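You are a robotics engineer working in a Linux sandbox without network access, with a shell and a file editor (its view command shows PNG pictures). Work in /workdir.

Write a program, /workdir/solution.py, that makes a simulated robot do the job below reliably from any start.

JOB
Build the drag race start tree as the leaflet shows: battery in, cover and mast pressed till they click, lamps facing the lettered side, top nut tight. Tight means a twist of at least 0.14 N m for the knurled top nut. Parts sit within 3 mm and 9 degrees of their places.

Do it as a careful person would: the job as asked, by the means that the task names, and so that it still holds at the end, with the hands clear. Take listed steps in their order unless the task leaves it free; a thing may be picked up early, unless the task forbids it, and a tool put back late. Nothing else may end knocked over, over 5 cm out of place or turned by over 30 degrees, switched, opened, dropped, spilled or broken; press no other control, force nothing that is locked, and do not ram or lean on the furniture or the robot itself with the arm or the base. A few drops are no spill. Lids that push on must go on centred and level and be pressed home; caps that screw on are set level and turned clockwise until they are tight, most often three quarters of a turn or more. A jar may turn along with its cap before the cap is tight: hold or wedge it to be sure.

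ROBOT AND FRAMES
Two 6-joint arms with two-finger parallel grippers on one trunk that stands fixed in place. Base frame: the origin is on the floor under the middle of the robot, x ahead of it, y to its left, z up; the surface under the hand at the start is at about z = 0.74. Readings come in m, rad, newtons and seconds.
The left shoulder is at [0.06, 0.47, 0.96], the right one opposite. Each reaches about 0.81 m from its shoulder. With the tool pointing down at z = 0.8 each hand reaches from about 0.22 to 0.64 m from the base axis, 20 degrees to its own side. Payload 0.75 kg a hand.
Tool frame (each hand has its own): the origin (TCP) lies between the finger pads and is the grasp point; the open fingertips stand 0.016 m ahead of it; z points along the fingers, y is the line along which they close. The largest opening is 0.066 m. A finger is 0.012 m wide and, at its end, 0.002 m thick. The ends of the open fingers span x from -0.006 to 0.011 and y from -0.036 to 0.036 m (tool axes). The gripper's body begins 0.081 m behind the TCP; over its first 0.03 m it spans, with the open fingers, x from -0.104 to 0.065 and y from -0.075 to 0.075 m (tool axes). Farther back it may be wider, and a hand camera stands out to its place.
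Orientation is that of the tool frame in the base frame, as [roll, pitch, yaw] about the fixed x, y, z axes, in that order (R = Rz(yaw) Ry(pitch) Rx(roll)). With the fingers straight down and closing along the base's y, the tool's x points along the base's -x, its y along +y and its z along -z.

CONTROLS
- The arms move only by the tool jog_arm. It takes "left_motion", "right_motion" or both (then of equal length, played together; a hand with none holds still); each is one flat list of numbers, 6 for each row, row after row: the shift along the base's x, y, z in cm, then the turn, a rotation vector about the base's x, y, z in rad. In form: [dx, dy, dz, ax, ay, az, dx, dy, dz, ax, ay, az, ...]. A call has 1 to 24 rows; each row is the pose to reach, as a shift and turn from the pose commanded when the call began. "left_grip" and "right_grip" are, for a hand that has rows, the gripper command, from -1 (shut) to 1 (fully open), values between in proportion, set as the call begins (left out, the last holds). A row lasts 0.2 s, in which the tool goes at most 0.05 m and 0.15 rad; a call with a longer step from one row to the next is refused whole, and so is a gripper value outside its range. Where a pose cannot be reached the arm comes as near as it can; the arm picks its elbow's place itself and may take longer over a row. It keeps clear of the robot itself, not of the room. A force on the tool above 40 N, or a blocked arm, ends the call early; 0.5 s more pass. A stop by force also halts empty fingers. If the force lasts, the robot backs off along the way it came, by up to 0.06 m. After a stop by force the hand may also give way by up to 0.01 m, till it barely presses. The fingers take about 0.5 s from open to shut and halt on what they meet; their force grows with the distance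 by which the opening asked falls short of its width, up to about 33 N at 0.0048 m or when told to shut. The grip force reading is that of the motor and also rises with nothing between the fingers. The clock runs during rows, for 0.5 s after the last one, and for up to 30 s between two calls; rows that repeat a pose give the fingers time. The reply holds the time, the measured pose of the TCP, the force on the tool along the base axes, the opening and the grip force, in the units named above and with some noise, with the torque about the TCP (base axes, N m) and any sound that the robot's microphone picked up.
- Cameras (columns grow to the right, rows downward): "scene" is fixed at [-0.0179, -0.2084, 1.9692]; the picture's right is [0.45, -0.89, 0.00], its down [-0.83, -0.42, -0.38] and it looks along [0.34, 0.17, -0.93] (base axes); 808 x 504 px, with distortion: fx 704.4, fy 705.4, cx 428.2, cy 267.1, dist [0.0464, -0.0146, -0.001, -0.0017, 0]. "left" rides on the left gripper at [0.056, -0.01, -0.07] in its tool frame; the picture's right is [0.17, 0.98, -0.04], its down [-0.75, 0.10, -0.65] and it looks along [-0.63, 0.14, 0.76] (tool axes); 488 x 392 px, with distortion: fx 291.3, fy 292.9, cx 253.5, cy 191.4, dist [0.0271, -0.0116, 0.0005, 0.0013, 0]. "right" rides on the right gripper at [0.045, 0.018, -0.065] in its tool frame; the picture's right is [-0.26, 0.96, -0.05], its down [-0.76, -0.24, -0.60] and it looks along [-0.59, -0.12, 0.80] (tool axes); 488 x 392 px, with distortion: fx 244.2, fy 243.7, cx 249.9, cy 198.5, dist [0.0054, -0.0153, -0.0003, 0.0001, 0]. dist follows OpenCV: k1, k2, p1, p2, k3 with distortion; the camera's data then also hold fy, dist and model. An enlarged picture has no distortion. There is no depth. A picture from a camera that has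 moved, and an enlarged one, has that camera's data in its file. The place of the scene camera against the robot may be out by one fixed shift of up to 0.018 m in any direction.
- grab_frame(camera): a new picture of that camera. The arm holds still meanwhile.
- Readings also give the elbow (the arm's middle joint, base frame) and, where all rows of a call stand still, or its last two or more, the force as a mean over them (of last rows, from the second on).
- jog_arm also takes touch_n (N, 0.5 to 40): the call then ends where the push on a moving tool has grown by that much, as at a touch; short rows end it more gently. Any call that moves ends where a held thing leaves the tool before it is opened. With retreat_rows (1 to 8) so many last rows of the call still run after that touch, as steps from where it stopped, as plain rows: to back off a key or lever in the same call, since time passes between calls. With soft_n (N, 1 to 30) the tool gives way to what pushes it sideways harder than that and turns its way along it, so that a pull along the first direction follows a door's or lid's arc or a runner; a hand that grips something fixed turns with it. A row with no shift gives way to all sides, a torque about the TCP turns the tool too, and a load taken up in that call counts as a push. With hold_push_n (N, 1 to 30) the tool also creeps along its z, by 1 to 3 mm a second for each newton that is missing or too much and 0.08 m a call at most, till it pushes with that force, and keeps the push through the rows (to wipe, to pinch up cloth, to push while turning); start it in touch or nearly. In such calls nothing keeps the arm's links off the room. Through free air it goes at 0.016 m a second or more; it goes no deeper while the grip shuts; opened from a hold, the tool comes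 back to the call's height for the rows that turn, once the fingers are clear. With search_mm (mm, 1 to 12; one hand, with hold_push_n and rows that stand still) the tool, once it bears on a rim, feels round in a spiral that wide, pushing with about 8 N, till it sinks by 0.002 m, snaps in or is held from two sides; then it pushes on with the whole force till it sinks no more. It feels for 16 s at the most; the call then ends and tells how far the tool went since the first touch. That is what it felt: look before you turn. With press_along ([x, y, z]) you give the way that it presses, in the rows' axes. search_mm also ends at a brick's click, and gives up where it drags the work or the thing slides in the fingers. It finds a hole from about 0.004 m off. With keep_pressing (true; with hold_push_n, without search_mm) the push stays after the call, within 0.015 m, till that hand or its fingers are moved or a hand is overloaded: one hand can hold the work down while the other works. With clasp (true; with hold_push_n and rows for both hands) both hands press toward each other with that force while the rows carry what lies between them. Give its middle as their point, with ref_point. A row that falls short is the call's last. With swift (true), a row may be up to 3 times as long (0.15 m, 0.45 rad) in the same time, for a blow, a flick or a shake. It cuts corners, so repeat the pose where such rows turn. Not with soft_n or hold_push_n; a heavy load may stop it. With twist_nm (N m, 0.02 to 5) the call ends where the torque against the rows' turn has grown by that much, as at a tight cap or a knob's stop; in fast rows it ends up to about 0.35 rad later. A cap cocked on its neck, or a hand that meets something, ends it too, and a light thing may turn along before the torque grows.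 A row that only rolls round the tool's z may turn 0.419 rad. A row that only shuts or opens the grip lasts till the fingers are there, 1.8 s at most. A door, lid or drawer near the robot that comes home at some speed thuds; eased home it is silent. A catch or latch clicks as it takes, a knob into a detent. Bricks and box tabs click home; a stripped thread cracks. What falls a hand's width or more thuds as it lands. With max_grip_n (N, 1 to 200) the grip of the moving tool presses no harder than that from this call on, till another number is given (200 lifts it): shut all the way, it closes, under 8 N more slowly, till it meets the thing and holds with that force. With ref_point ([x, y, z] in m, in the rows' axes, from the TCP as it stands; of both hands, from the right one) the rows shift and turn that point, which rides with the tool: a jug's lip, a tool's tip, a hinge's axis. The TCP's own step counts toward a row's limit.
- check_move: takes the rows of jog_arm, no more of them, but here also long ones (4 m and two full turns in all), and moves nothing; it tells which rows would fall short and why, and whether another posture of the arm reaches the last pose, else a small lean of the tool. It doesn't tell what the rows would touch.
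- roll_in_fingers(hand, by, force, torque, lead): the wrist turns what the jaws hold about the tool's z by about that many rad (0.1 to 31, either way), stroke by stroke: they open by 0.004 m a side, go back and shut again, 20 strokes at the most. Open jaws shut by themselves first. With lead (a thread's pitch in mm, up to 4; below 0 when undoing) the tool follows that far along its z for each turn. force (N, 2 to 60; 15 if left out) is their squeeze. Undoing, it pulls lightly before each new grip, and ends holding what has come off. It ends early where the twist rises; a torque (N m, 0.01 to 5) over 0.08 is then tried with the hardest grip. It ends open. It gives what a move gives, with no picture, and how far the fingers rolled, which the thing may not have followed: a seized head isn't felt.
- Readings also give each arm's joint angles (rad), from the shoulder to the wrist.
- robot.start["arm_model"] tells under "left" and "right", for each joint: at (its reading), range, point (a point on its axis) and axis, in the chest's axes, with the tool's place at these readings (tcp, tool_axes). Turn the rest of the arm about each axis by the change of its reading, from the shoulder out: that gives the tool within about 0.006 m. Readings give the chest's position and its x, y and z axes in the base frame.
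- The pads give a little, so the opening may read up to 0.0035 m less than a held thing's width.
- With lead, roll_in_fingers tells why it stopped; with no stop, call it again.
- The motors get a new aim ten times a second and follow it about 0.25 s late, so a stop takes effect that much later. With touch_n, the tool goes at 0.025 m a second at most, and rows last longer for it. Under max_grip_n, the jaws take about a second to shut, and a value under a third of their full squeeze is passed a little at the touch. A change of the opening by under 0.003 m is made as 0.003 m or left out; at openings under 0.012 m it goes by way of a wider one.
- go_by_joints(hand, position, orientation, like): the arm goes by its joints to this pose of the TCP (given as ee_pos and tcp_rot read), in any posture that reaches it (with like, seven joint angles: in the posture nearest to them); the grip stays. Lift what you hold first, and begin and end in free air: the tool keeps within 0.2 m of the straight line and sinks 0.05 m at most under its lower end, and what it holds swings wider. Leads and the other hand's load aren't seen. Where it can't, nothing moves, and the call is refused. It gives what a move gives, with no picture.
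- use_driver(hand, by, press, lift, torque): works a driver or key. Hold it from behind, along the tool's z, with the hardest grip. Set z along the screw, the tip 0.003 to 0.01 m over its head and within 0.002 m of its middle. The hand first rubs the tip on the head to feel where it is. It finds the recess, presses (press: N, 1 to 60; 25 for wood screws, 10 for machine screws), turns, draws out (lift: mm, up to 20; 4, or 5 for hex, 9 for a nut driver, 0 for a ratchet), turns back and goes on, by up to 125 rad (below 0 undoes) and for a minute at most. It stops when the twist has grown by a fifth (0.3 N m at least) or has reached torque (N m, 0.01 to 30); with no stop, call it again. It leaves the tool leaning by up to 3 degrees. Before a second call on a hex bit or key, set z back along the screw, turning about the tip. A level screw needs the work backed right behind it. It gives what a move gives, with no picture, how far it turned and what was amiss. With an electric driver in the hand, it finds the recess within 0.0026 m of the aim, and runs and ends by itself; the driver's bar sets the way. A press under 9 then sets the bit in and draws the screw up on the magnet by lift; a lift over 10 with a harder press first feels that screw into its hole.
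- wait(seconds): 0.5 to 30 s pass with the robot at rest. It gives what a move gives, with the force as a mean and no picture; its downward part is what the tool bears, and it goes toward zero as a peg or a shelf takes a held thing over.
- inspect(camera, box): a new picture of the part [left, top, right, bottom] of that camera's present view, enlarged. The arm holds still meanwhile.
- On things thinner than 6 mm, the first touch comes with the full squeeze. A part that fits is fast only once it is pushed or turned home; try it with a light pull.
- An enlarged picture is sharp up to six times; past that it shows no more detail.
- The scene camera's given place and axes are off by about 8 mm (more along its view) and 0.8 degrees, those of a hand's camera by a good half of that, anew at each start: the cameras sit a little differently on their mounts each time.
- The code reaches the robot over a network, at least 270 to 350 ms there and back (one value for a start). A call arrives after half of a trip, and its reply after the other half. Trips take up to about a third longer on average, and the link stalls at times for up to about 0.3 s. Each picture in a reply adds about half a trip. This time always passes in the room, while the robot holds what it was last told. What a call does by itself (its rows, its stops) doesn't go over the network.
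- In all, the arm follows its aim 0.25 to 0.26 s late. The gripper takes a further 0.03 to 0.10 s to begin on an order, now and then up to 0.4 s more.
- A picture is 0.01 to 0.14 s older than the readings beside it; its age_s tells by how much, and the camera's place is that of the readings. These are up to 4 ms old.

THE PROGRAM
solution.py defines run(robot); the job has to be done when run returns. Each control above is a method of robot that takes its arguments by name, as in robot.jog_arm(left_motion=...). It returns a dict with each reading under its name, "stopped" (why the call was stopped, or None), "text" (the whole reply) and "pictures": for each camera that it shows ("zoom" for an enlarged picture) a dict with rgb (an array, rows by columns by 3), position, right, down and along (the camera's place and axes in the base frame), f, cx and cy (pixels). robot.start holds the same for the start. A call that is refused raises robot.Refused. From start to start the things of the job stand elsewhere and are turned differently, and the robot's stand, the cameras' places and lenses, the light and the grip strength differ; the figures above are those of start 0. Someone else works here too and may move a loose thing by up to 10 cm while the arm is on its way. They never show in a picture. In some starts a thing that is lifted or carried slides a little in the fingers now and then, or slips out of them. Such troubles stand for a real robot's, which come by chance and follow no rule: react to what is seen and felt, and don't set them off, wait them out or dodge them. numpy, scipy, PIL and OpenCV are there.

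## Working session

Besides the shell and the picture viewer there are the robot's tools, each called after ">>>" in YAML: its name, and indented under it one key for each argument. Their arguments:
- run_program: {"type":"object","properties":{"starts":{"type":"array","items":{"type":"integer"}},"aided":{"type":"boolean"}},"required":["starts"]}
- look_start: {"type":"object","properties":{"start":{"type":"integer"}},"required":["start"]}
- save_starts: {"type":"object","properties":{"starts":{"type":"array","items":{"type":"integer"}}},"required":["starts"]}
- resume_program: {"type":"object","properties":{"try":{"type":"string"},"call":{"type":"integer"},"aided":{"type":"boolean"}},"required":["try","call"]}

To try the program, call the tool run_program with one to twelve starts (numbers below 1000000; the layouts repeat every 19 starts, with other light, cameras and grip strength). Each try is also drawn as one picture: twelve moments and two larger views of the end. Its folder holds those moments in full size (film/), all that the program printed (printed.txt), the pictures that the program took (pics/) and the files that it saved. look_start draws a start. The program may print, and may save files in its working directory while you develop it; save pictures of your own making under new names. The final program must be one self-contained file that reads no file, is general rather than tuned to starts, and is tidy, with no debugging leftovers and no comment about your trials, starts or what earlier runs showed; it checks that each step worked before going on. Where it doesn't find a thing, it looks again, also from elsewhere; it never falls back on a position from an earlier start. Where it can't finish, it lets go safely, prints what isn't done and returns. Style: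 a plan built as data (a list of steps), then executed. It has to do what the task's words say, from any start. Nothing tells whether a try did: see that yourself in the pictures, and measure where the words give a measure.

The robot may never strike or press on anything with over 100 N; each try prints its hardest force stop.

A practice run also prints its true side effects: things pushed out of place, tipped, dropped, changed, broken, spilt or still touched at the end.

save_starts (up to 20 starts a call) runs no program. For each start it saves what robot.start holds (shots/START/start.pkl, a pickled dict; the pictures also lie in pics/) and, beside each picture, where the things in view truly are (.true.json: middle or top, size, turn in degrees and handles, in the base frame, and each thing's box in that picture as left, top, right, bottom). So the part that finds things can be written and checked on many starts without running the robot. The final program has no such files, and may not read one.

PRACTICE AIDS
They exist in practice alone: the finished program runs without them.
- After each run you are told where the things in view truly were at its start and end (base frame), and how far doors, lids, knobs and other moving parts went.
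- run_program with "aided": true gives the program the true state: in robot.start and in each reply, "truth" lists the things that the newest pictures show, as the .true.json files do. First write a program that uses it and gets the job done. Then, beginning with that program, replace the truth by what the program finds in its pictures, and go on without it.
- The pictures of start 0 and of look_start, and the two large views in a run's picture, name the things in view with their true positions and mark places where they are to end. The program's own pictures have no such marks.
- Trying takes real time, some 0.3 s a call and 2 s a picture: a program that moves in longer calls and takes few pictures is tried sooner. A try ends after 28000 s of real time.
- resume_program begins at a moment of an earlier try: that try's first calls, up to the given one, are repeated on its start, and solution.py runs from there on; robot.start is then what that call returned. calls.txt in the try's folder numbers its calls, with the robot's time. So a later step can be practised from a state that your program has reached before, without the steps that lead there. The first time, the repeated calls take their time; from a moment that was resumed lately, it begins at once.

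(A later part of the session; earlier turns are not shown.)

```bash
cd /workdir && cat src/a_geom.py src/d_shapes.py src/e_arm.py
```

```text
from dataclasses import dataclass
from functools import lru_cache
from itertools import product
from typing import Callable

import cv2
import numpy as np
from numpy.lib.stride_tricks import sliding_window_view
from scipy.optimize import linear_sum_assignment
from scipy.spatial import ConvexHull
from scipy.spatial.transform import Rotation

MM = 0.001
UP = np.array([0.0, 0.0, 1.0])
DOWN = np.diag([-1.0, 1.0, -1.0])


# ---------------------------------------------------------------- geometry

def turn(vector):
    return Rotation.from_rotvec(np.array(vector, float)).as_matrix()


def turn_of(matrix):
    return Rotation.from_matrix(matrix).as_rotvec()


def about_z(angle):
    return turn([0.0, 0.0, angle])


def frame(axes=None, origin=(0.0, 0.0, 0.0)):
    """A rigid pose as a 4 x 4 matrix."""
    pose = np.eye(4)
    if axes is not None:
        pose[:3, :3] = axes
    pose[:3, 3] = origin
    return pose


def shift(x=0.0, y=0.0, z=0.0):
    return frame(None, (x, y, z))


def upright(origin, yaw):
    return frame(about_z(yaw), origin)


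def inverse(pose):
    return frame(pose[:3, :3].T, -pose[:3, :3].T @ pose[:3, 3])


def apply(pose, points):
    return np.asarray(points, float) @ pose[:3, :3].T + pose[:3, 3]


def yaw_of(pose):
    return float(np.arctan2(pose[1, 0] - pose[0, 1], pose[0, 0] + pose[1, 1]))


def tilt_of(pose):
    return float(np.arccos(np.clip(pose[2, 2], -1.0, 1.0)))


def gap(pose, goal):
    """Shift and turn, along the outer axes, that lead from one pose to another; also for rows of poses."""
    turns = turn_of(goal[..., :3, :3] @ np.swapaxes(pose[..., :3, :3], -1, -2))
    return np.concatenate([goal[..., :3, 3] - pose[..., :3, 3], turns], -1)


def nudged(pose, step):
    return frame(turn(step[3:6]) @ pose[:3, :3], pose[:3, 3] + step[:3])


def wrap(angle, period=2 * np.pi):
    return (angle + period / 2) % period - period / 2


def norm(vectors):
    return np.linalg.norm(vectors, axis=-1)


def unit(vectors):
    vectors = np.asarray(vectors, float)
    return vectors / np.maximum(norm(vectors), 1e-12)[..., None]


# ---------------------------------------------------------------- the kit's parts, in mm at nominal size
# In each part's frame z is up from its underside and -y is the front, as it sits on the finished tree.

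PLATE_TOP, SOCKET_TOP, SOCKET_X, BAY_TOP, BAY_X = 17.8, 37.8, -28.0, 22.6, 42.05
POD_HEIGHT, MAST_SHOULDER, MAST_NECK, MAST_TOP = 21.0, 143.3, 145.9, 158.6
BLOCK_TOP, BLOCK_FLOOR = 27.9, 5.0


def base_shape():
    shape = Shape(2.0)
    shape.prism(rectangle(70.2, 40.1, 2), rectangle(70.2, 40.1, PLATE_TOP - 2), (0.2, 0, 0.4))
    shape.prism(rectangle(70.2, 40.1, PLATE_TOP - 2), rectangle(68.2, 38.1, PLATE_TOP), (0, 0, 0.3))
    shape.prism(*(rectangle(14.05, 14.05, z, SOCKET_X) for z in (PLATE_TOP, SOCKET_TOP)), (0.3, 0.5, 0.7))
    shape.loop(rectangle(6.2, 6.2, SOCKET_TOP, SOCKET_X), -1, 2)
    for half_x, half_y, inside in ((16.3, 27.3, -1), (13.9, 24.9, 1)):
        shape.loop(rectangle(half_x, half_y, BAY_TOP, BAY_X))
        shape.loop(rectangle(half_x, half_y, PLATE_TOP, BAY_X), inside)
    for side in (-1, 1):
        shape.solid(*(rectangle(1.2, 27.3, z, BAY_X + side * 15.1) for z in (PLATE_TOP - 1, BAY_TOP)))
        shape.solid(*(rectangle(16.3, 1.2, z, BAY_X, side * 26.1) for z in (PLATE_TOP - 1, BAY_TOP)))
    return shape


def battery_shape():
    shape = Shape()
    shape.prism(rectangle(13.3, 22.9, 1.7, y=1.4), rectangle(13.3, 22.9, 15.7, y=1.4), (0.5, 0, 0.7))
    shape.prism(rectangle(13.3, 22.9, 15.7, y=1.4), rectangle(11.6, 21.2, 17.4, y=1.4), (0, 0, 0.7))
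    for side in (-1, 1):
        shape.line((-11.6, -10.4, 8.7 + side * 8.7), (11.6, -10.4, 8.7 + side * 8.7), (0, 1, 0), 2)
        shape.line((side * 13.3, -10.4, 1.7), (side * 13.3, -10.4, 15.7), (0, 1, 0))
    return shape


def cover_shape():
    shape = Shape()
    shape.prism(rectangle(19.7, 30.7, 0), rectangle(19.7, 30.7, 22.9), (0.6, 1, 1))
    for vent in range(-3, 4):
        shape.loop(rectangle(12.1, 0.7, 23.1, y=4.0 * vent), -1, 0.6)
    return shape


def mast_shape():
    shape = Shape(2.0)
    shape.prism(rectangle(6, 6, 0), rectangle(6, 6, MAST_SHOULDER))
    shape.prism(rectangle(6, 6, MAST_SHOULDER), rectangle(3.2, 3.2, MAST_NECK), (0, 1, 1))
    shape.solid(circle(2.2, MAST_NECK), circle(2.2, MAST_TOP))
    shape.loop(circle(2.2, MAST_TOP, 12))
    for side in (-1, 1):
        shape.line((0, 0, MAST_NECK), (0, 0, MAST_TOP), radius=side * 2.85)
    return shape


def block_shape():
    shape = Shape(2.0)
    shape.prism(rectangle(22, 22, 0), rectangle(22, 22, BLOCK_TOP))
    return shape


def pod_shape():
    shape = Shape()
    shape.prism(rectangle(29.1, 11.05, 0), rectangle(29.1, 11.05, 20.9), (0.3, 0.5, 0.6))
    shape.loop(rectangle(6.3, 6.3, 20.9), -1, 0.6)
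    for side in (-1, 1):
        shape.loop(rectangle(9.15, 9.65, POD_HEIGHT, side * 18.5), 1, 1.5)
        foot, rim, *dome = (circle(radius, -11.05 - proud, 16)[:, [0, 2, 1]] + (side * 18.5, 0, 10.45)
                            for radius, proud in ((9, -1), (9, 2), (7.2, 2), (5, 5), (1.5, 6.6)))
        shape.loop(rim, 0, 1)
        shape.solid(foot, rim)
        shape.solid(*(ring[::2] for ring in dome))
        centre = np.array([side * 18.5, -9.95, 10.45])
        for way in circle(0.01, 0, 32):
            shape.line(centre, centre + way, radius=8.1)
    return shape


def nut_shape():
    shape = Shape()
    shape.prism(circle(13.3, 0, 40), circle(13.2, 17.5, 40), (0.6, 0, 1))
    for side in (-1, 1):
        shape.line((0, 0, 3), (0, 0, 15), weight=0.4, radius=side * 13.4)
    return shape


def finger_shape(width):
    """The outlines of the fingertips as the hand's own camera sees them, in the tool frame."""
    shape = Shape()
    for side in (-1, 1):
        corners = np.array([[-1.0, -0.1, 14.3], [7.8, -0.1, 14.5], [8.5, 0.8, 16.2],
                            [-11.5, 2.85, -15], [13.1, 2.9, -15], [14.8, 14.6, -15]])
        corners = (corners + (0, width / MM / 2, 0)) * (1, side, 1)
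        shape.solid(corners, corners[[2, 5]] + corners[[0, 3]] - corners[[1, 4]])
        for start, end, weight in ((0, 1, 3), (0, 3, 1), (2, 5, 1)):
            shape.line(corners[start], corners[end], unit(corners.mean(0) - corners[[start, end]].mean(0)), weight)
    return shape


def finger_solids(width):
    """The fingers at full length, as they hide things from a camera."""
    shape = Shape()
    for side in (-1, 1):
        shape.solid(*(rectangle(half_x, half_y, z, x, side * (width / MM / 2 + y))
                      for half_x, half_y, z, x, y in ((5, 0.6, 15.5, 3.5, 0.5), (26, 14, -55, 0, 19))))
    return shape


def hand_spheres(width):
    """Centres and radii of spheres that cover the fingers, the gripper's body, its camera and the wrist."""
    spheres = []
    for z, half, radius in ((14.5, 5, 1.5), (10, 6.5, 2), (4, 8, 3), (-4, 10.5, 4.5), (-14, 13.5, 6.5),
                            (-27, 17, 9), (-43, 22, 11), (-62, 25, 14)):
        for side, across in product((-1, 1), (-1, 0, 1)):
            spheres.append((2.5 + 0.05 * z + across * (half - radius), side * (width / MM / 2 + radius + 0.05 * (14.5 - z)), z, radius))
    spheres += [(x, y, -96, 19) for x in (-12, 5, 22) for y in np.linspace(-62, 62, 8)]
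    spheres += [(x, y, -124, 30) for x in (-45, -65, -85) for y in (-6, 6)]
    spheres += [(52, y, z, 20) for y in (-12, 12) for z in (-74, -96)]
    spheres += [(0, 0, z, 40) for z in (-125, -150, -175, -200)]
    return np.array(spheres) * MM


@dataclass(frozen=True, eq=False)
class Kind:
    """What is known of one sort of part; lengths in mm."""
    shape: Shape
    boxes: tuple            # (low, high) corners of the boxes that cover it
    period: float           # the turn about z after which it is the same again
    grips: tuple = ()       # (direction of closing about z, width, point for the fingertips, most tilt in degrees, cost)
    paint: tuple = ()       # points on its coloured surfaces


QUARTER = np.pi / 2
BASE = Kind(base_shape(), (((-70, -40, 0), (70, 40, PLATE_TOP)), ((-42, -14, 0), (-14, 14, SOCKET_TOP)),
                           ((26, -27, 0), (58, 27, BAY_TOP))), 4 * QUARTER,
            ((0, 28.1, (SOCKET_X, 0, 25), 45, 0), (QUARTER, 28.1, (SOCKET_X + 4, 0, 25), 45, 2)),
            tuple(product((-55, 0, 15), (-28, 0, 28), (PLATE_TOP,))))
BATTERY = Kind(battery_shape(), (((-13.3, -24.3, 0), (13.3, 24.3, 17.4)),), 4 * QUARTER,
               ((0, 26.6, (0, 0, 8.7), 180, 0), (QUARTER, 48.6, (0, 0, 8.7), 180, 6)),
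               tuple(product((-10, 10), (-7, 0, 20), (0, 17.4))) + tuple(product((-13.3, 13.3), (-5, 8, 20), (9,))))
COVER = Kind(cover_shape(), (((-19.7, -30.7, 0), (19.7, 30.7, 23)),), 2 * QUARTER,
             ((0, 39.4, (0, 0, 11.5), 180, 0), (QUARTER, 61.4, (0, 0, 11.5), 180, 8)))
MAST = Kind(mast_shape(), (((-6, -6, 0), (6, 6, MAST_NECK)), ((-3, -3, 0), (3, 3, MAST_TOP))), QUARTER,
            tuple((way, 12, (0, 0, 85), 60, 0) for way in (0, QUARTER)))
BLOCK = Kind(block_shape(), (((-22, -22, 0), (22, 22, BLOCK_TOP)),), QUARTER)
POD = Kind(pod_shape(), (((-29.1, -11.05, 0), (29.1, 11.05, POD_HEIGHT)), ((-27, -18, 2), (-10, 0, 19)),
                         ((10, -18, 2), (27, 0, 19))), 4 * QUARTER,
           ((QUARTER, 22.1, (0, 0, 11), 15, 0), (QUARTER, 22.1, (0, 0, 15.5), 45, 3), (0, 58.2, (0, 0, 10.5), 180, 2)),
           tuple(product((-23, -14, 14, 23), (-5, 5), (POD_HEIGHT,))) + tuple(product((-21, -16, 16, 21), (-16,), (6, 15))))
NUT = Kind(nut_shape(), (((-13.5, -13.5, 0), (13.5, 13.5, 20)),), 0.01,
           tuple((way, 27, (0, 0, 8), 180, 0) for way in np.arange(6) * np.pi / 6),
           tuple(product((-7, 7), (-7, 7), (0, 19))))

TINTS = {"red": (0.81, -0.3, -0.51), "green": (-0.66, 0.75, -0.09), "amber": (0.52, 0.28, -0.8),
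         "blue": (-0.6, -0.18, 0.78), "white": (0, 0, 0)}

# ---------------------------------------------------------------- the arms

HALF_PLAY = np.array([5.0, 11.5, 7.5, 2.5, 2.5, 4.5]) * 1e-3     # each joint's friction band, rad
RUN_UP = np.array([8, 7, 9, 8, -16, 14]) * 1e-3                  # and its last stretch of way to a fine position
STIFFNESS = np.array([43.0, 265.0, 227.0, 78.0, 37.0, 10.4])     # of each joint's servo, N m/rad
MOVING = [0, 1, 3, 4, 5, 6]                                      # the six real joints among the seven read
TIP = np.array([3.4, 0.0, 15.5]) * MM                            # middle between the fingertips, tool frame
FULL_WIDTH = 66 * MM
CAMERA_SLACK = (6 * MM,) * 3 + (0.008,) * 3 + (FIXED,)


class Trouble(Exception):
    """A step did not work out as planned."""


class Chain:
    """Closed-form kinematics of one arm: a waist, two links and a three-axis wrist."""

    def __init__(self, model, chest):
        points, tcp = apply(chest, model["point"]), apply(chest, model["tcp"])
        self.shoulder = points[1]
        self.upper, self.fore = norm(points[3] - points[1]), norm(points[5] - points[3])
        self.hand = norm(tcp - points[5])
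        q = self.joints(frame(np.array(model["tool_axes"]).T, tcp))
        axes = gap(self.tool(q), self.tool(q + 0.01 * np.eye(6)))[:, 3:]
        self.signs = np.sign((axes * np.array(model["axis"])[MOVING]).sum(1))
        self.zero = q - self.signs * np.array(model["at"])[MOVING]
        self.limits = np.sort([self.angles(ends) for ends in np.array(model["range"]).T], axis=0).T

    def angles(self, readings):
        return self.signs * readings[MOVING] + self.zero

    @staticmethod
    def _swing(about_z, about_y):
        cz, sz, cy, sy = np.cos(about_z), np.sin(about_z), np.cos(about_y), np.sin(about_y)
        return np.stack([cz * cy, -sz, cz * sy, sz * cy, cz, sz * sy, -sy, 0 * sy, cy], -1).reshape(cz.shape + (3, 3))

    def links(self, q):
        """Elbow, wrist and tool pose for one set of joint angles or for an array of sets."""
        fore = self._swing(q[..., 0], q[..., 1] + q[..., 2])
        elbow = self.shoulder + self.upper * self._swing(q[..., 0], q[..., 1])[..., 2]
        wrist = elbow + self.fore * fore[..., 2]
        tool = np.zeros(q.shape[:-1] + (4, 4)) + np.eye(4)
        tool[..., :3, :3] = fore @ self._swing(q[..., 3], q[..., 4]) @ self._swing(q[..., 5], 0 * q[..., 5])
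        tool[..., :3, 3] = wrist + self.hand * tool[..., :3, 2]
        return elbow, wrist, tool

    def tool(self, q):
        return self.links(q)[2]

    def joints(self, tool):
        """Joint angles for tool poses; out of reach, the elbow comes out straight."""
        to = tool[..., :3, 3] - self.hand * tool[..., :3, 2] - self.shoulder
        bend = (norm(to) ** 2 - self.upper ** 2 - self.fore ** 2) / (2 * self.upper * self.fore)
        elbow = np.arccos(np.clip(bend, -1, 1))
        waist = np.arctan2(to[..., 1], to[..., 0])
        shoulder = np.arctan2(norm(to[..., :2]), to[..., 2]) - np.arctan2(
            self.fore * np.sin(elbow), self.upper + self.fore * np.cos(elbow))
        rest = np.swapaxes(self._swing(waist, shoulder + elbow), -1, -2) @ tool[..., :3, :3]
        return np.stack([waist, shoulder, elbow, np.arctan2(rest[..., 1, 2], rest[..., 0, 2]),
                         np.arccos(np.clip(rest[..., 2, 2], -1, 1)),
                         np.arctan2(rest[..., 2, 1], -rest[..., 2, 0])], -1)

    @staticmethod
    def burden(q):
        """How much of its greatest load by gravity each joint bears."""
        level, plumb = np.sin(q[..., 1] + q[..., 2]), np.cos(q[..., 1] + q[..., 2])
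        roll, pitch = q[..., 3], q[..., 4]
        elbow = level + 0.25 * (level * np.cos(pitch) + plumb * np.cos(roll) * np.sin(pitch))
        return np.stack([0 * roll, 0.6 * np.sin(q[..., 1]) + 0.4 * elbow, elbow, -level * np.sin(roll) * np.sin(pitch),
                         plumb * np.sin(pitch) + level * np.cos(roll) * np.cos(pitch), 0 * roll], -1)


class Calibration:
    """Where the tool truly is over the mat for given joint readings, learned from the hand's pictures."""

    SPREAD = np.r_[[0.015] * 3, 0.008, 0.008, 0.04,      # the robot's stand
                   [0.001] * 3, 0.008, 0.008, 0.04,      # the tool on the wrist
                   FIXED, [0.03] * 4, FIXED,             # the joints' zeros
                   FIXED, [0.02] * 4, FIXED]             # the joints' give under gravity
    NOISE = np.r_[[0.7 * MM] * 3, [0.003] * 3]

    def __init__(self, chain, stand):
        self.chain, self.stand = chain, stand
        self.values = np.zeros(len(self.SPREAD))
        self.doubt = np.diag(self.SPREAD ** 2)
        self.touch_up = np.eye(4)
        self.samples = []

    def _ends(self, values):
        pivot = shift(*self.chain.shoulder)
        return nudged(self.stand @ pivot, values[:6]) @ inverse(pivot), nudged(self.touch_up, values[6:12])

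    def links(self, q, values=None):
        values = self.values if values is None else values
        stand, mount = self._ends(values)
        elbow, wrist, tool = self.chain.links(q + values[12:18] + values[18:] * self.chain.burden(q))
        return apply(stand, elbow), apply(stand, wrist), stand @ tool @ mount

    def tool(self, q, values=None):
        return self.links(q, values)[2]

    def joints(self, tool):
        stand, mount = self._ends(self.values)
        true = self.chain.joints(inverse(stand) @ tool @ inverse(mount))
        q = true
        for _ in range(3):
            q = true - self.values[12:18] - self.values[18:] * self.chain.burden(q)
        return q

    def _slopes(self, q):
        here = self.tool(q)
        return np.stack([gap(here, self.tool(q, self.values + step)) for step in 1e-5 * np.eye(len(self.values))], -1) / 1e-5

    def uncertainty(self, q):
        slopes = self._slopes(q)[:2]
        return float(np.sqrt(np.trace(slopes @ self.doubt @ slopes.T)))

    def learn(self, q, tool):
        self.samples = [sample for sample in self.samples if norm(sample[0] - q) > 0.05] + [(q, tool)]
        angles, tools = map(np.array, zip(*self.samples))
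        self.touch_up = np.eye(4)
        for leeway in (1e3, 4.0, 4.0):
            miss = gap(self.tool(angles), tools) / self.NOISE
            trust = 1 / np.sqrt(1 + (norm(miss)[:, None] / leeway) ** 2)
            slopes = (self._slopes(angles) * (trust / self.NOISE)[..., None]).reshape(-1, len(self.values))
            self.doubt = np.linalg.inv(slopes.T @ slopes + np.diag(self.SPREAD ** -2))
            self.values += self.doubt @ (slopes.T @ (trust * miss).ravel() - self.values / self.SPREAD ** 2)
        self.touch_up = inverse(self.tool(q)) @ tool


class Link:
    """The line to the robot: keeps the newest readings and what the microphone has heard."""

    def __init__(self, robot):
        self.robot, self.start, self.readings = robot, robot.start, robot.start
        self.clicks = 0

    def call(self, control, **arguments):
        try:
            reply = getattr(self.robot, control)(**arguments)
        except self.robot.Refused as refusal:
            raise Trouble(f"{control} was refused: {refusal}") from refusal
        if "left_ee_pos" in reply:
            self.readings = reply
        self.clicks += any(sound in reply["text"].partition("heard")[2] for sound in ("snap", "click"))
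        return reply

    def picture(self, camera, pose, points=None):
        """The camera's whole view, or an enlargement of the part that shows the points."""
        whole = View(self.start["pictures"][camera])
        whole.pose = pose
        low, high = np.zeros(2), whole.size
        if points is not None:
            pixels = np.clip(whole.project(points), 0, whole.size)
            size = whole.size * np.clip((np.ptp(pixels, axis=0) / whole.size).max() * 1.15, 1 / 6, 1)
            low = np.clip((pixels.min(0) + pixels.max(0) - size) / 2, 0, whole.size - size)
            high = low + size
        view = View(self.call("inspect", camera=camera, box=np.r_[low, high].astype(int).tolist())["pictures"]["zoom"])
        view.pose = pose
        return view


class Arm:
    """One arm: its readings, its hand camera, and moves that allow for the joints' sag and friction."""

    SAG = np.array([0.0, 0.026, 0.010, 0.004, 0.008, 0.0])

    def __init__(self, link, name):
        self.link, self.name = link, name
        self.chain = Chain(link.start["arm_model"][name], shift(*link.start["chest position"]))
        self.calibration = Calibration(self.chain, np.eye(4))
        self.mount = inverse(self.chain.tool(self.q)) @ View(link.start["pictures"][name]).given
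        self.mount_known = False
        self.load = np.eye(4)          # the pose of what it holds, in the tool frame
        self.side = np.zeros(6)        # where in its friction band each joint's command lies, -1 to 1
        self.bias = np.zeros(6)
        self.aim = self._commands(self.q, self.side)

    def reading(self, what):
        return np.asarray(self.link.readings[f"{self.name}_{what}"], float)

    @property
    def q(self):
        return self.chain.angles(self.reading("joint angles"))

    @property
    def pose(self):
        return self.calibration.tool(self.q)

    @property
    def width(self):
        return float(self.reading("width"))

    @property
    def shoulder(self):
        return apply(self.calibration.stand, self.chain.shoulder)

    def picture(self, points=None):
        return self.link.picture(self.name, self.pose @ self.mount, points)

    def _commands(self, q, side):
        return q - self.SAG * self.chain.burden(q) + self.bias + side * HALF_PLAY

    def _levers(self, point):
        """How a point that rides with the tool moves with each joint."""
        tools = self.calibration.tool(self.q + 1e-5 * np.eye(6)) @ shift(*point)
        return (tools[:, :3, 3] - apply(self.pose, point)) / 1e-5

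    def send(self, commands, width=None, **options):
        """Play rows of joint commands."""
        if width is not None:
            options[f"{self.name}_grip"] = float(np.clip(2 * width / FULL_WIDTH - 1, -1, 1))
        for batch in np.array_split(commands, -(-len(commands) // 24)):
            rows = gap(self.chain.tool(self.aim), self.chain.tool(batch)) * (100, 100, 100, 1, 1, 1)
            reply = self.link.call("jog_arm", **{f"{self.name}_motion": rows.round(5).ravel().tolist()}, **options)
            self.aim = batch[-1]
            if reply["stopped"]:
                self.resume()
                raise Trouble(f"the {self.name} arm was stopped: {reply['stopped']}")

    def resume(self):
        """Take up the command anew after the robot has changed it by itself."""
        self.side, self.bias = np.zeros(6), np.zeros(6)
        self.aim = self._commands(self.q, self.side)

    def grip(self, width, rows=1):
        self.send([self.aim] * rows, width)

    def _relearn(self, start):
        """After a move in free air, what is left between command and reading is the joints' own lag."""
        lead = self.aim - self._commands(self.q, 0)
        moved = ((self.q - start) * self.side > 0.001) | (np.abs(self.q - start) > 0.03)
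        self.side = np.where(moved & (np.abs(self.side) > 0.99), self.side, np.clip(lead / HALF_PLAY, -1, 1))
        self.bias = self.bias + lead - self.side * HALF_PLAY

    def follow(self, path, width=None):
        """Run through joint readings in free air, a row each."""
        start = last = self.q
        commands = []
        for q in path:
            self.side = np.clip(self.side + (q - last) / 0.0007, -1, 1)
            commands.append(self._commands(q, self.side))
            last = q
        self.send(commands + commands[-1:] * 2, width)
        self._relearn(start)

    def line(self, goal, step, start=None):
        """Joint readings along the straight way to a tool pose."""
        start = self.pose if start is None else start
        way = gap(start, goal)
        rows = int(max(norm(way[:3]) / step, norm(way[3:]) / min(8 * step, 0.1))) + 1
        return self.calibration.joints(np.array([nudged(start, way * (row + 1) / rows) for row in range(rows)]))

    def arc(self, start, end):
        """Joint readings along the way by the joints between two postures, easing in and out."""
        rows = 2
        while True:
            share = np.linspace(0, 1, rows + 1)
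            path = start + np.outer(share - 0.04 * np.sin(2 * np.pi * share), end - start)
            steps = gap(self.chain.tool(path[:-1]), self.chain.tool(path[1:]))
            if norm(steps[:, :3]).max() < 0.03 and norm(steps[:, 3:]).max() < 0.11:
                return path[1:]
            rows += 1 + rows // 8

    def glide(self, goal, step=8 * MM, width=None):
        self.follow(self.line(goal, step), width)

    def _shifted(self, way):
        """The command moved without any turn, which is the finest move that the arm has."""
        return self.chain.joints(shift(*way @ self.calibration.stand[:3, :3]) @ self.chain.tool(self.aim))

    def _level(self, command, like):
        """The command with its wrist set so that the tool points as in another."""
        way = self.chain.links(command)[1] - self.chain.links(like)[1]
        return self.chain.joints(shift(*way) @ self.chain.tool(like))

    def home_in(self, goal, point=TIP, within=0.4 * MM):
        """Set the tool in free air. Every joint comes in from the same side each time, so its lag repeats."""
        self.side = np.sign(RUN_UP)
        command = self._commands(self.calibration.joints(goal), self.side)
        for attempt in range(6):
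            back = command - RUN_UP - 2.6 * self.side * HALF_PLAY
            self.send([(self.aim + back) / 2, back, back, command - RUN_UP,
                       *(self._level(command - RUN_UP * share, command) for share in (0.65, 0.3, 0, 0))])
            self.bias = self.bias + command - self._commands(self.q, self.side)
            miss = gap(self.pose @ shift(*point), goal @ shift(*point))
            if np.abs(miss[3:] / (2, 2, 1)).max() > 0.005 + 0.002 * attempt:
                command = self._commands(self.calibration.joints(goal), self.side)
            elif norm(miss[:2]) > within * (1 + 0.2 * attempt) or abs(miss[2]) > 2 * MM:
                command = self._shifted(0.85 * miss[:3])
            else:
                break

    def lower(self, depth, step=2 * MM):
        """Go straight down from where home_in has set the tool."""
        rows = [self._shifted(-UP * down) for down in np.linspace(0, depth, 2 + int(abs(depth) / step))[1:]]
        self.send(rows + rows[-1:])

    def press(self, *forces, point=TIP):
        """Push with each of these forces in turn on what the tool bears against."""
        q, levers, rows = self.q, self._levers(point), [self.aim]
        for force in forces:
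            give = levers @ force / STIFFNESS
            self.side = np.clip(give / HALF_PLAY * 4, -1, 1)
            goal = self._commands(q, self.side) + give
            rows += list(np.linspace(rows[-1], goal, 2 + int(norm(goal - rows[-1]) / 0.015))[1:])
        self.send(rows[1:] + rows[-1:] * 2)
```

```bash
cd /workdir && cat src/f_bench.py
```

```text
# ---------------------------------------------------------------- the bench: what lies where
# The world frame is the mat's: z up from its surface, x along its grid and away from the robot.

TABLE_GUESS = 0.74
WORK_AREA = np.array(list(product(np.linspace(0.2, 0.65, 16), np.linspace(-0.46, 0.44, 31), (0.02,))))
MAT_RIM = 22 * MM               # from the outermost crossings of the grid to the mat's edge
THROAT = 91 * MM                # how far the mast may pass the underside of a held pod


class Part:
    """One thing of the kit: its seat on the base and the height there at which it first meets the tree, in mm."""

    def __init__(self, name, kind, tint=None, seat=(0, 0, 0), mouth=0.0):
        self.name, self.kind, self.tint = name, kind, tint
        self.nominal_seat, self.nominal_entry = np.array(seat) * MM, (mouth - seat[2]) * MM
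        self.pose = None
        self.seen_tint = np.zeros(3)
        self.seated = False
        self.resize(1.0)

    def resize(self, scale):
        self.scale = scale
        self.shape = self.kind.shape.placed(scale=scale)
        self.boxes = np.array(self.kind.boxes) * MM * scale
        self.seat, self.entry = shift(*self.nominal_seat * scale), self.nominal_entry * scale
        self.release = max(0.0, self.entry - THROAT)
        self.corners = np.array(list(product(*zip(self.boxes[:, 0].min(0), self.boxes[:, 1].max(0)))))
        self.middle = self.boxes[0].mean(0)
        self.twins = np.array([upright((0, 0, 0), yaw) for yaw in np.arange(0, 6.28, max(self.kind.period, np.pi / 6))])

    @property
    def place(self):
        return apply(self.pose, self.middle)

    def rests(self):
        """The poses in which it can lie on the table with its middle over the origin; upright first."""
        turns = [(0, 0, 0), (QUARTER, 0, 0), (-QUARTER, 0, 0), (np.pi, 0, 0), (0, QUARTER, 0), (0, -QUARTER, 0)]
        return [self.lying(turn(vector), (0, 0)) for vector in turns]

    def lying(self, axes, spot):
        return frame(axes, np.r_[spot - (axes @ self.middle)[:2], -(self.corners @ axes[2]).min()])


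def tint_at(view, part, pose, blockers=()):
    """The colour of a part's paint against the mat's grey, as a vector that grows with saturation."""
    points = np.array(part.kind.paint).reshape(-1, 3) * MM * part.scale
    points = apply(pose, points[~hidden(apply(inverse(pose), view.eye), points, part.shape.solids, -0.2 * MM)])
    points = points[view.shows(points) & ~hidden(view.eye, points, blockers, MM)]
    if not len(points):
        return np.zeros(3)
    tints = np.log((view.colours(points) + 20) / (view.cache["grey"] + 20))
    tints -= tints.mean(1, keepdims=True)
    return tints[np.argsort(norm(tints))[len(tints) // 2:]].mean(0)


def tint_match(tint, name):
    """Above zero where a measured tint is the named colour."""
    along = tint @ TINTS[name]
    return 0.12 - norm(tint) if name == "white" else along - 2 * norm(tint - along * np.array(TINTS[name])) - 0.04


def merit(found):
    return found.count * (found.share - 0.35)


class Bench:
    """Finds the mat and the parts on it, and keeps track of them."""

    def __init__(self, link, arms, parts):
        self.link, self.arms = link, arms
        self.base, self.block = Part("base", BASE, "amber"), Part("mast holder", BLOCK)
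        self.parts = [self.base, self.block, *parts]
        self.mast = next(part for part in parts if part.kind is MAST)
        self.held = None
        self.sized = False
        self.refuted = []
        self.bare = np.zeros((0, 3))
        self.scene_given = View(link.start["pictures"]["scene"]).given
        self._set_stand(shift(z=-TABLE_GUESS))

    def _set_stand(self, stand):
        self.stand, self.scene = stand, stand @ self.scene_given
        for arm in self.arms:
            arm.calibration.stand = stand

    def standing(self, *but):
        return [part for part in self.parts if part.pose is not None and part is not self.held and part not in but]

    def tree(self):
        return [part for part in self.parts if part.seated or part is self.base]

    def put_base(self, pose):
        for part in self.tree():
            part.pose = pose @ part.seat

    def solids(self, *but):
        return [solid for part in self.standing(*but) for solid in part.shape.placed(part.pose).solids]

    # ---- the scene camera

    def _scene_views(self, points):
        """The scene camera's whole view and enlarged tiles that cover the points."""
        whole = self.link.picture("scene", self.scene)
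        pixels = whole.project(points[whole.shows(points)])
        size = whole.size * np.clip(whole.pixels_per_mm(points.mean(0)) / 2.2, 1 / 6, 1) / 1.15
        counts = np.ceil(np.ptp(pixels, axis=0) / size / 1.08).astype(int)
        views = [whole]
        for corner in product(*map(np.linspace, pixels.min(0), pixels.max(0) - size, counts)):
            if ((pixels >= corner) & (pixels <= corner + size)).all(1).sum() > 2:
                rays = whole.rays(np.array([corner, corner + size]))
                views.append(self.link.picture("scene", self.scene, apply(self.scene, rays)))
        return views

    def find_mat(self):
        """Lay the world frame on the mat's grid; gives an overhead view of the mat."""
        views = self._scene_views(WORK_AREA)
        lines = [np.concatenate(part) for part in zip(*map(grid_lines, views[1:]))]
        found = grid_pose(lines, upright((0, 0, 0), -grid_heading(lines, self.scene)) @ self.scene)
        if found is None:
            raise Trouble("the mat is not to be seen")
        stand, middle = found[0] @ inverse(self.scene_given), np.array([0.4, 0, TABLE_GUESS])
        self._set_stand(upright(apply(stand, middle), yaw_of(stand)) @ shift(*-middle))
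        self.scene = found[0]
        for view in views:
            view.pose = self.scene
        area = (0.05, -0.6), (0.8, 0.65)
        self.bare = bare_mat(overhead(views, *area), *area)
        self.low, self.high = self.bare.min(0)[:2] - MAT_RIM, self.bare.max(0)[:2] + MAT_RIM
        return self.overview(views)

    @property
    def area(self):
        """The part of the table on which things are looked for."""
        return self.low - (0.02, 0.11), self.high + (0.0, 0.01)

    def overview(self, views=None):
        low, high = self.area[0] - 0.06, self.area[1] + 0.12
        if views is None:
            views = self._scene_views(np.array(list(product(*np.linspace(*self.area, 12).T, (0.0, 0.08)))))
        view = overhead(views, low, high)
        view.cache["grey"] = np.median(view.colours(self.bare[views[0].shows(self.bare)]), 0)
        return view

    # ---- finding parts in an overhead view

    def _candidates(self, view, part, rests, wanted):
        """Fits of a part at the likeliest free places, the best first."""
        taken = [other.place for other in self.standing(part) if other is not self.block or part is not self.mast]
        blockers = self.solids(part)
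        loose = ON_TABLE if self.sized else ON_TABLE[:6] + (0.05,)
        found = []
        for rest in rests:
            period = part.kind.period if abs(rest[2, 2]) > 0.5 else 2 * np.pi
            tried = []
            for pose in sweep(view, part.shape, rest, *self.area, period):
                place = apply(pose, part.middle)
                if all(norm(place - other) > 0.018 for other in taken + tried):
                    tried.append(place)
                    for flip in np.arange(0, period - 0.001, np.pi):
                        start = upright(place, flip) @ shift(*-place) @ pose
                        found.append(fit([(view, blockers)], part.shape, start, loose, reaches=(3, 2, 1.5, 1, 0.7, 0.5)))
                if len(tried) > wanted + 3:
                    break
        if part.tint and part.kind is not POD:
            found = [one for one in found if tint_at(view, part, one.pose) @ TINTS[part.tint] > 0.12]
        best = []
        for one in sorted(found, key=merit, reverse=True):
            place = apply(one.pose, part.middle)
            if one.share > 0.5 and one.count > 20 and all(norm(place - apply(other.pose, part.middle)) > 0.02 for other in best):
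                best.append(one)
        return best

    def find(self, view, parts, any_face=False):
        """Look for the parts that have no pose yet."""
        for kind in (POD, BASE, COVER, BLOCK, BATTERY, NUT, MAST):
            wanted = [part for part in parts if part.kind is kind and part.pose is None]
            if not wanted:
                continue
            if kind is MAST and self._mast_in_holder(view):
                continue
            rests = wanted[0].rests()
            rests = rests[1:2] if kind is MAST else rests if any_face and kind not in (BASE, BLOCK) else rests[:1]
            found = self._candidates(view, wanted[0], rests, len(wanted))
            if kind is POD and found:
                self._sort_pods(view, wanted, found)
            elif found and kind is BASE:
                self.put_base(found[0].pose)
            elif found:
                wanted[0].pose = found[0].pose

    def _sort_pods(self, view, pods, found):
        if not self.sized:
            self.sized = True
            for part in self.parts:
                part.resize(float(np.median([one.scale for one in found[:3]])))
            found = self._candidates(view, pods[0], pods[0].rests()[:1], len(pods))
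        found = found[:len(pods)]
        self.name_pods(pods, [(one.pose, tint_at(view, pods[0], one.pose)) for one in found])

    @staticmethod
    def name_pods(pods, sightings):
        """Share out (pose, tint) pairs among the pods by their colours; a tie changes nothing."""
        scores = np.array([[tint_match(tint, pod.tint) + 1e-3 * (pose is pod.pose) for pose, tint in sightings]
                           for pod in pods])
        for pod, one in zip(*linear_sum_assignment(scores, maximize=True)):
            pods[pod].pose, pods[pod].seen_tint = sightings[one] if scores[pod, one] > -0.25 else (None, np.zeros(3))

    def _mast_in_holder(self, view):
        if self.block.pose is not None:
            pose = self.block.pose @ shift(z=BLOCK_FLOOR * MM * self.block.scale)
            found = fit([(view, self.solids())], self.mast.shape, pose, (MM, MM, FIXED, 0.01, 0.01, 0.02, FIXED))
            if found.share > 0.35:
                self.mast.pose = pose
        return self.mast.pose is not None

    def review(self, view):
        """Look anew for what is missing or no longer lies where it did; what is merely hidden keeps its place."""
        doubted = [(part, part.pose) for part in self.standing(self.block) if not part.seated and
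                   fit([(view, self.solids(part))], part.shape, part.pose, ON_TABLE, reaches=(3, 2, 1, 0.5)).share < 0.45]
        for part, _ in doubted:
            part.pose = None
        self.find(view, self.missing(), any_face=True)
        for part, pose in doubted:
            if part.pose is None:
                part.pose = pose

    def forget(self, part):
        """Note that a part is not where it was thought to be."""
        self.refuted.append((part.kind, part.place))
        part.pose = None

    def missing(self):
        return [part for part in self.parts if part.pose is None and part is not self.held]

    # ---- the hand cameras

    def calibrate_camera(self, arm):
        """Find how the camera sits on the hand from the fingertips in its pictures."""
        sights = []
        for width in (36 * MM, FULL_WIDTH):
            arm.grip(width, rows=2)
            view = arm.picture(apply(arm.pose, rectangle(22, width / MM / 2 + 18, 5) * MM))
            view.pose = arm.mount
            sights.append((view, finger_shape(arm.width)))
        axes = arm.mount[:3, :3].T
        offsets = np.vstack([lattice(15 * MM, MM, *axes[:2]) + axes[2] * depth for depth in np.linspace(-18, 18, 13) * MM])
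        scores = sum(matches(view, shape, np.eye(4), offsets, 1.0, count=60) for view, shape in sights)
        found = fit([(view, ()) for view, _ in sights], [shape for _, shape in sights], shift(*offsets[scores.argmax()]),
                    CAMERA_SLACK, prior=np.eye(4))
        if found.share > 0.5:
            arm.mount, arm.mount_known = inverse(found.pose) @ arm.mount, True

    def look(self, arm):
        """A picture of the hand's camera, placed by the mat's grid; the arm's calibration learns from it."""
        if not arm.mount_known and self.held is None:
            self.calibrate_camera(arm)
        view = arm.picture()
        found = grid_pose(grid_lines(view), view.pose)
        if found is not None:
            expected, view.pose = view.pose, found[0]
            doubt = arm.calibration.uncertainty(arm.q) + 2.5 * MM
            cells = lattice(min(2.5 * doubt, 0.06), GRID)
            things = sum((part.shape.placed(part.pose) for part in self.standing()), Shape())
            scores = matches(view, things, np.eye(4), cells, 1.2, self.in_hand_solids(arm), 300)
            scores -= 0.02 * (norm((view.eye - cells - expected[:3, 3])[:, :2]) / doubt) ** 2
            view.pose = shift(*-cells[scores.argmax()]) @ view.pose
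            surprise = gap(expected, view.pose)
            if abs(surprise[2]) < 3 * doubt and norm(surprise[3:]) < 15 * doubt:
                arm.calibration.learn(arm.q, view.pose @ inverse(arm.mount))
            else:
                view.pose = expected
        grey = self.bare[view.shows(self.bare)]
        view.cache["grey"] = np.median(view.colours(grey) if len(grey) else view.rgb.reshape(-1, 3), 0)
        return view

    def in_hand_solids(self, arm, *but):
        shape = finger_solids(arm.width)
        if self.held is not None and self.held not in but:
            shape += self.held.shape.placed(arm.load)
        return shape.placed(arm.pose).solids

    def sights(self, arm, views, *but):
        blockers = self.in_hand_solids(arm, *but) + self.solids(*but)
        return [(view, blockers) for view in views]

    def refit(self, arm, part, views, reach=12 * MM):
        """Put right the pose of a thing that lies about where it is expected; False if it is not there."""
        tree = self.tree() if part is self.base else [part]
        shape = sum((other.shape.placed(inverse(part.pose) @ other.pose) for other in tree), Shape())
        sights = self.sights(arm, views, *tree)
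        flips = (0, np.pi) if part.kind is POD else (0,)
        starts = [seek(views[0], shape, upright(part.place, flip) @ shift(*-part.place) @ part.pose, reach, 8 * reach,
                       blockers=sights[0][1]) for flip in flips]
        found = max((fit(sights, shape, start, ON_TABLE) for start in starts), key=merit)
        if found.share < 0.45 or found.count < 15:
            return False
        part.pose = found.pose
        if part is self.base:
            self.put_base(found.pose)
        if part.kind is POD:
            part.seen_tint = max(part.seen_tint, tint_at(views[0], part, part.pose, sights[0][1]), key=norm)
            pods = [pod for pod in self.standing() if pod.kind is POD and not pod.seated]
            self.name_pods(pods, [(pod.pose, pod.seen_tint) for pod in pods])
        return True

    def refit_held(self, arm, views):
        """Measure how the held part sits in the fingers; False if it cannot be made out."""
        part, tool = self.held, arm.pose
        sights, expected = self.sights(arm, views, part), tool @ arm.load
        loose = (3 * MM, 0.5 * MM, 2 * MM, 0.02, 0.05, 0.02, FIXED)
        found = []
        for reach, swing in ((3 * MM, 0.05), (15 * MM, 0.4)):
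            start = seek(views[0], part.shape, expected, reach, swing, tool[:3, [2, 0, 1]], sights[0][1])
            found.append(fit(sights, part.shape, start, loose, tool[:3, :3], prior=start if found else expected))
            if found[-1].share > 0.7:
                break
        best = max(found, key=lambda one: one.share)
        if best.share > 0.45:
            arm.load = inverse(tool) @ best.pose
        return best.share > 0.45

    def mouth(self, part):
        """The tree, in the base's frame, with only those edges that lie round the place where the part goes in."""
        shape = sum((other.shape.placed(other.seat) for other in self.tree()), Shape())
        away = shape.rows[:, :3] - part.seat[:3, 3] - part.entry * UP
        shape.rows = shape.rows[(norm(away[:, :2]) < norm(part.corners[0, :2]) + 13 * MM) & (away[:, 2] > -25 * MM)]
        return shape

    def refit_mouth(self, arm, part, views):
        """Shift the tree's pose so that it is truest where the part goes in."""
        found = fit(self.sights(arm, views, *self.tree()), self.mouth(part), self.base.pose,
                    (2 * MM, 2 * MM) + (FIXED,) * 5, reaches=(2, 1.5, 1, 0.6, 0.4, 0.3))
        if found.share > 0.4:
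            self.put_base(found.pose)

    def seat_error(self, arm, part, views):
        """How far a part that was let go lies from its seat, or None if it is not to be seen near it."""
        seat, sights = self.base.pose @ part.seat, self.sights(arm, views, part)
        loose = (2 * MM,) * 3 + (0.03,) * 3 + (FIXED,)
        found = max((fit(sights, part.shape, shift(z=rise) @ seat, loose) for rise in (0, 4 * MM)), key=lambda one: one.share)
        return gap(seat, found.pose) if found.share > 0.45 else None
```

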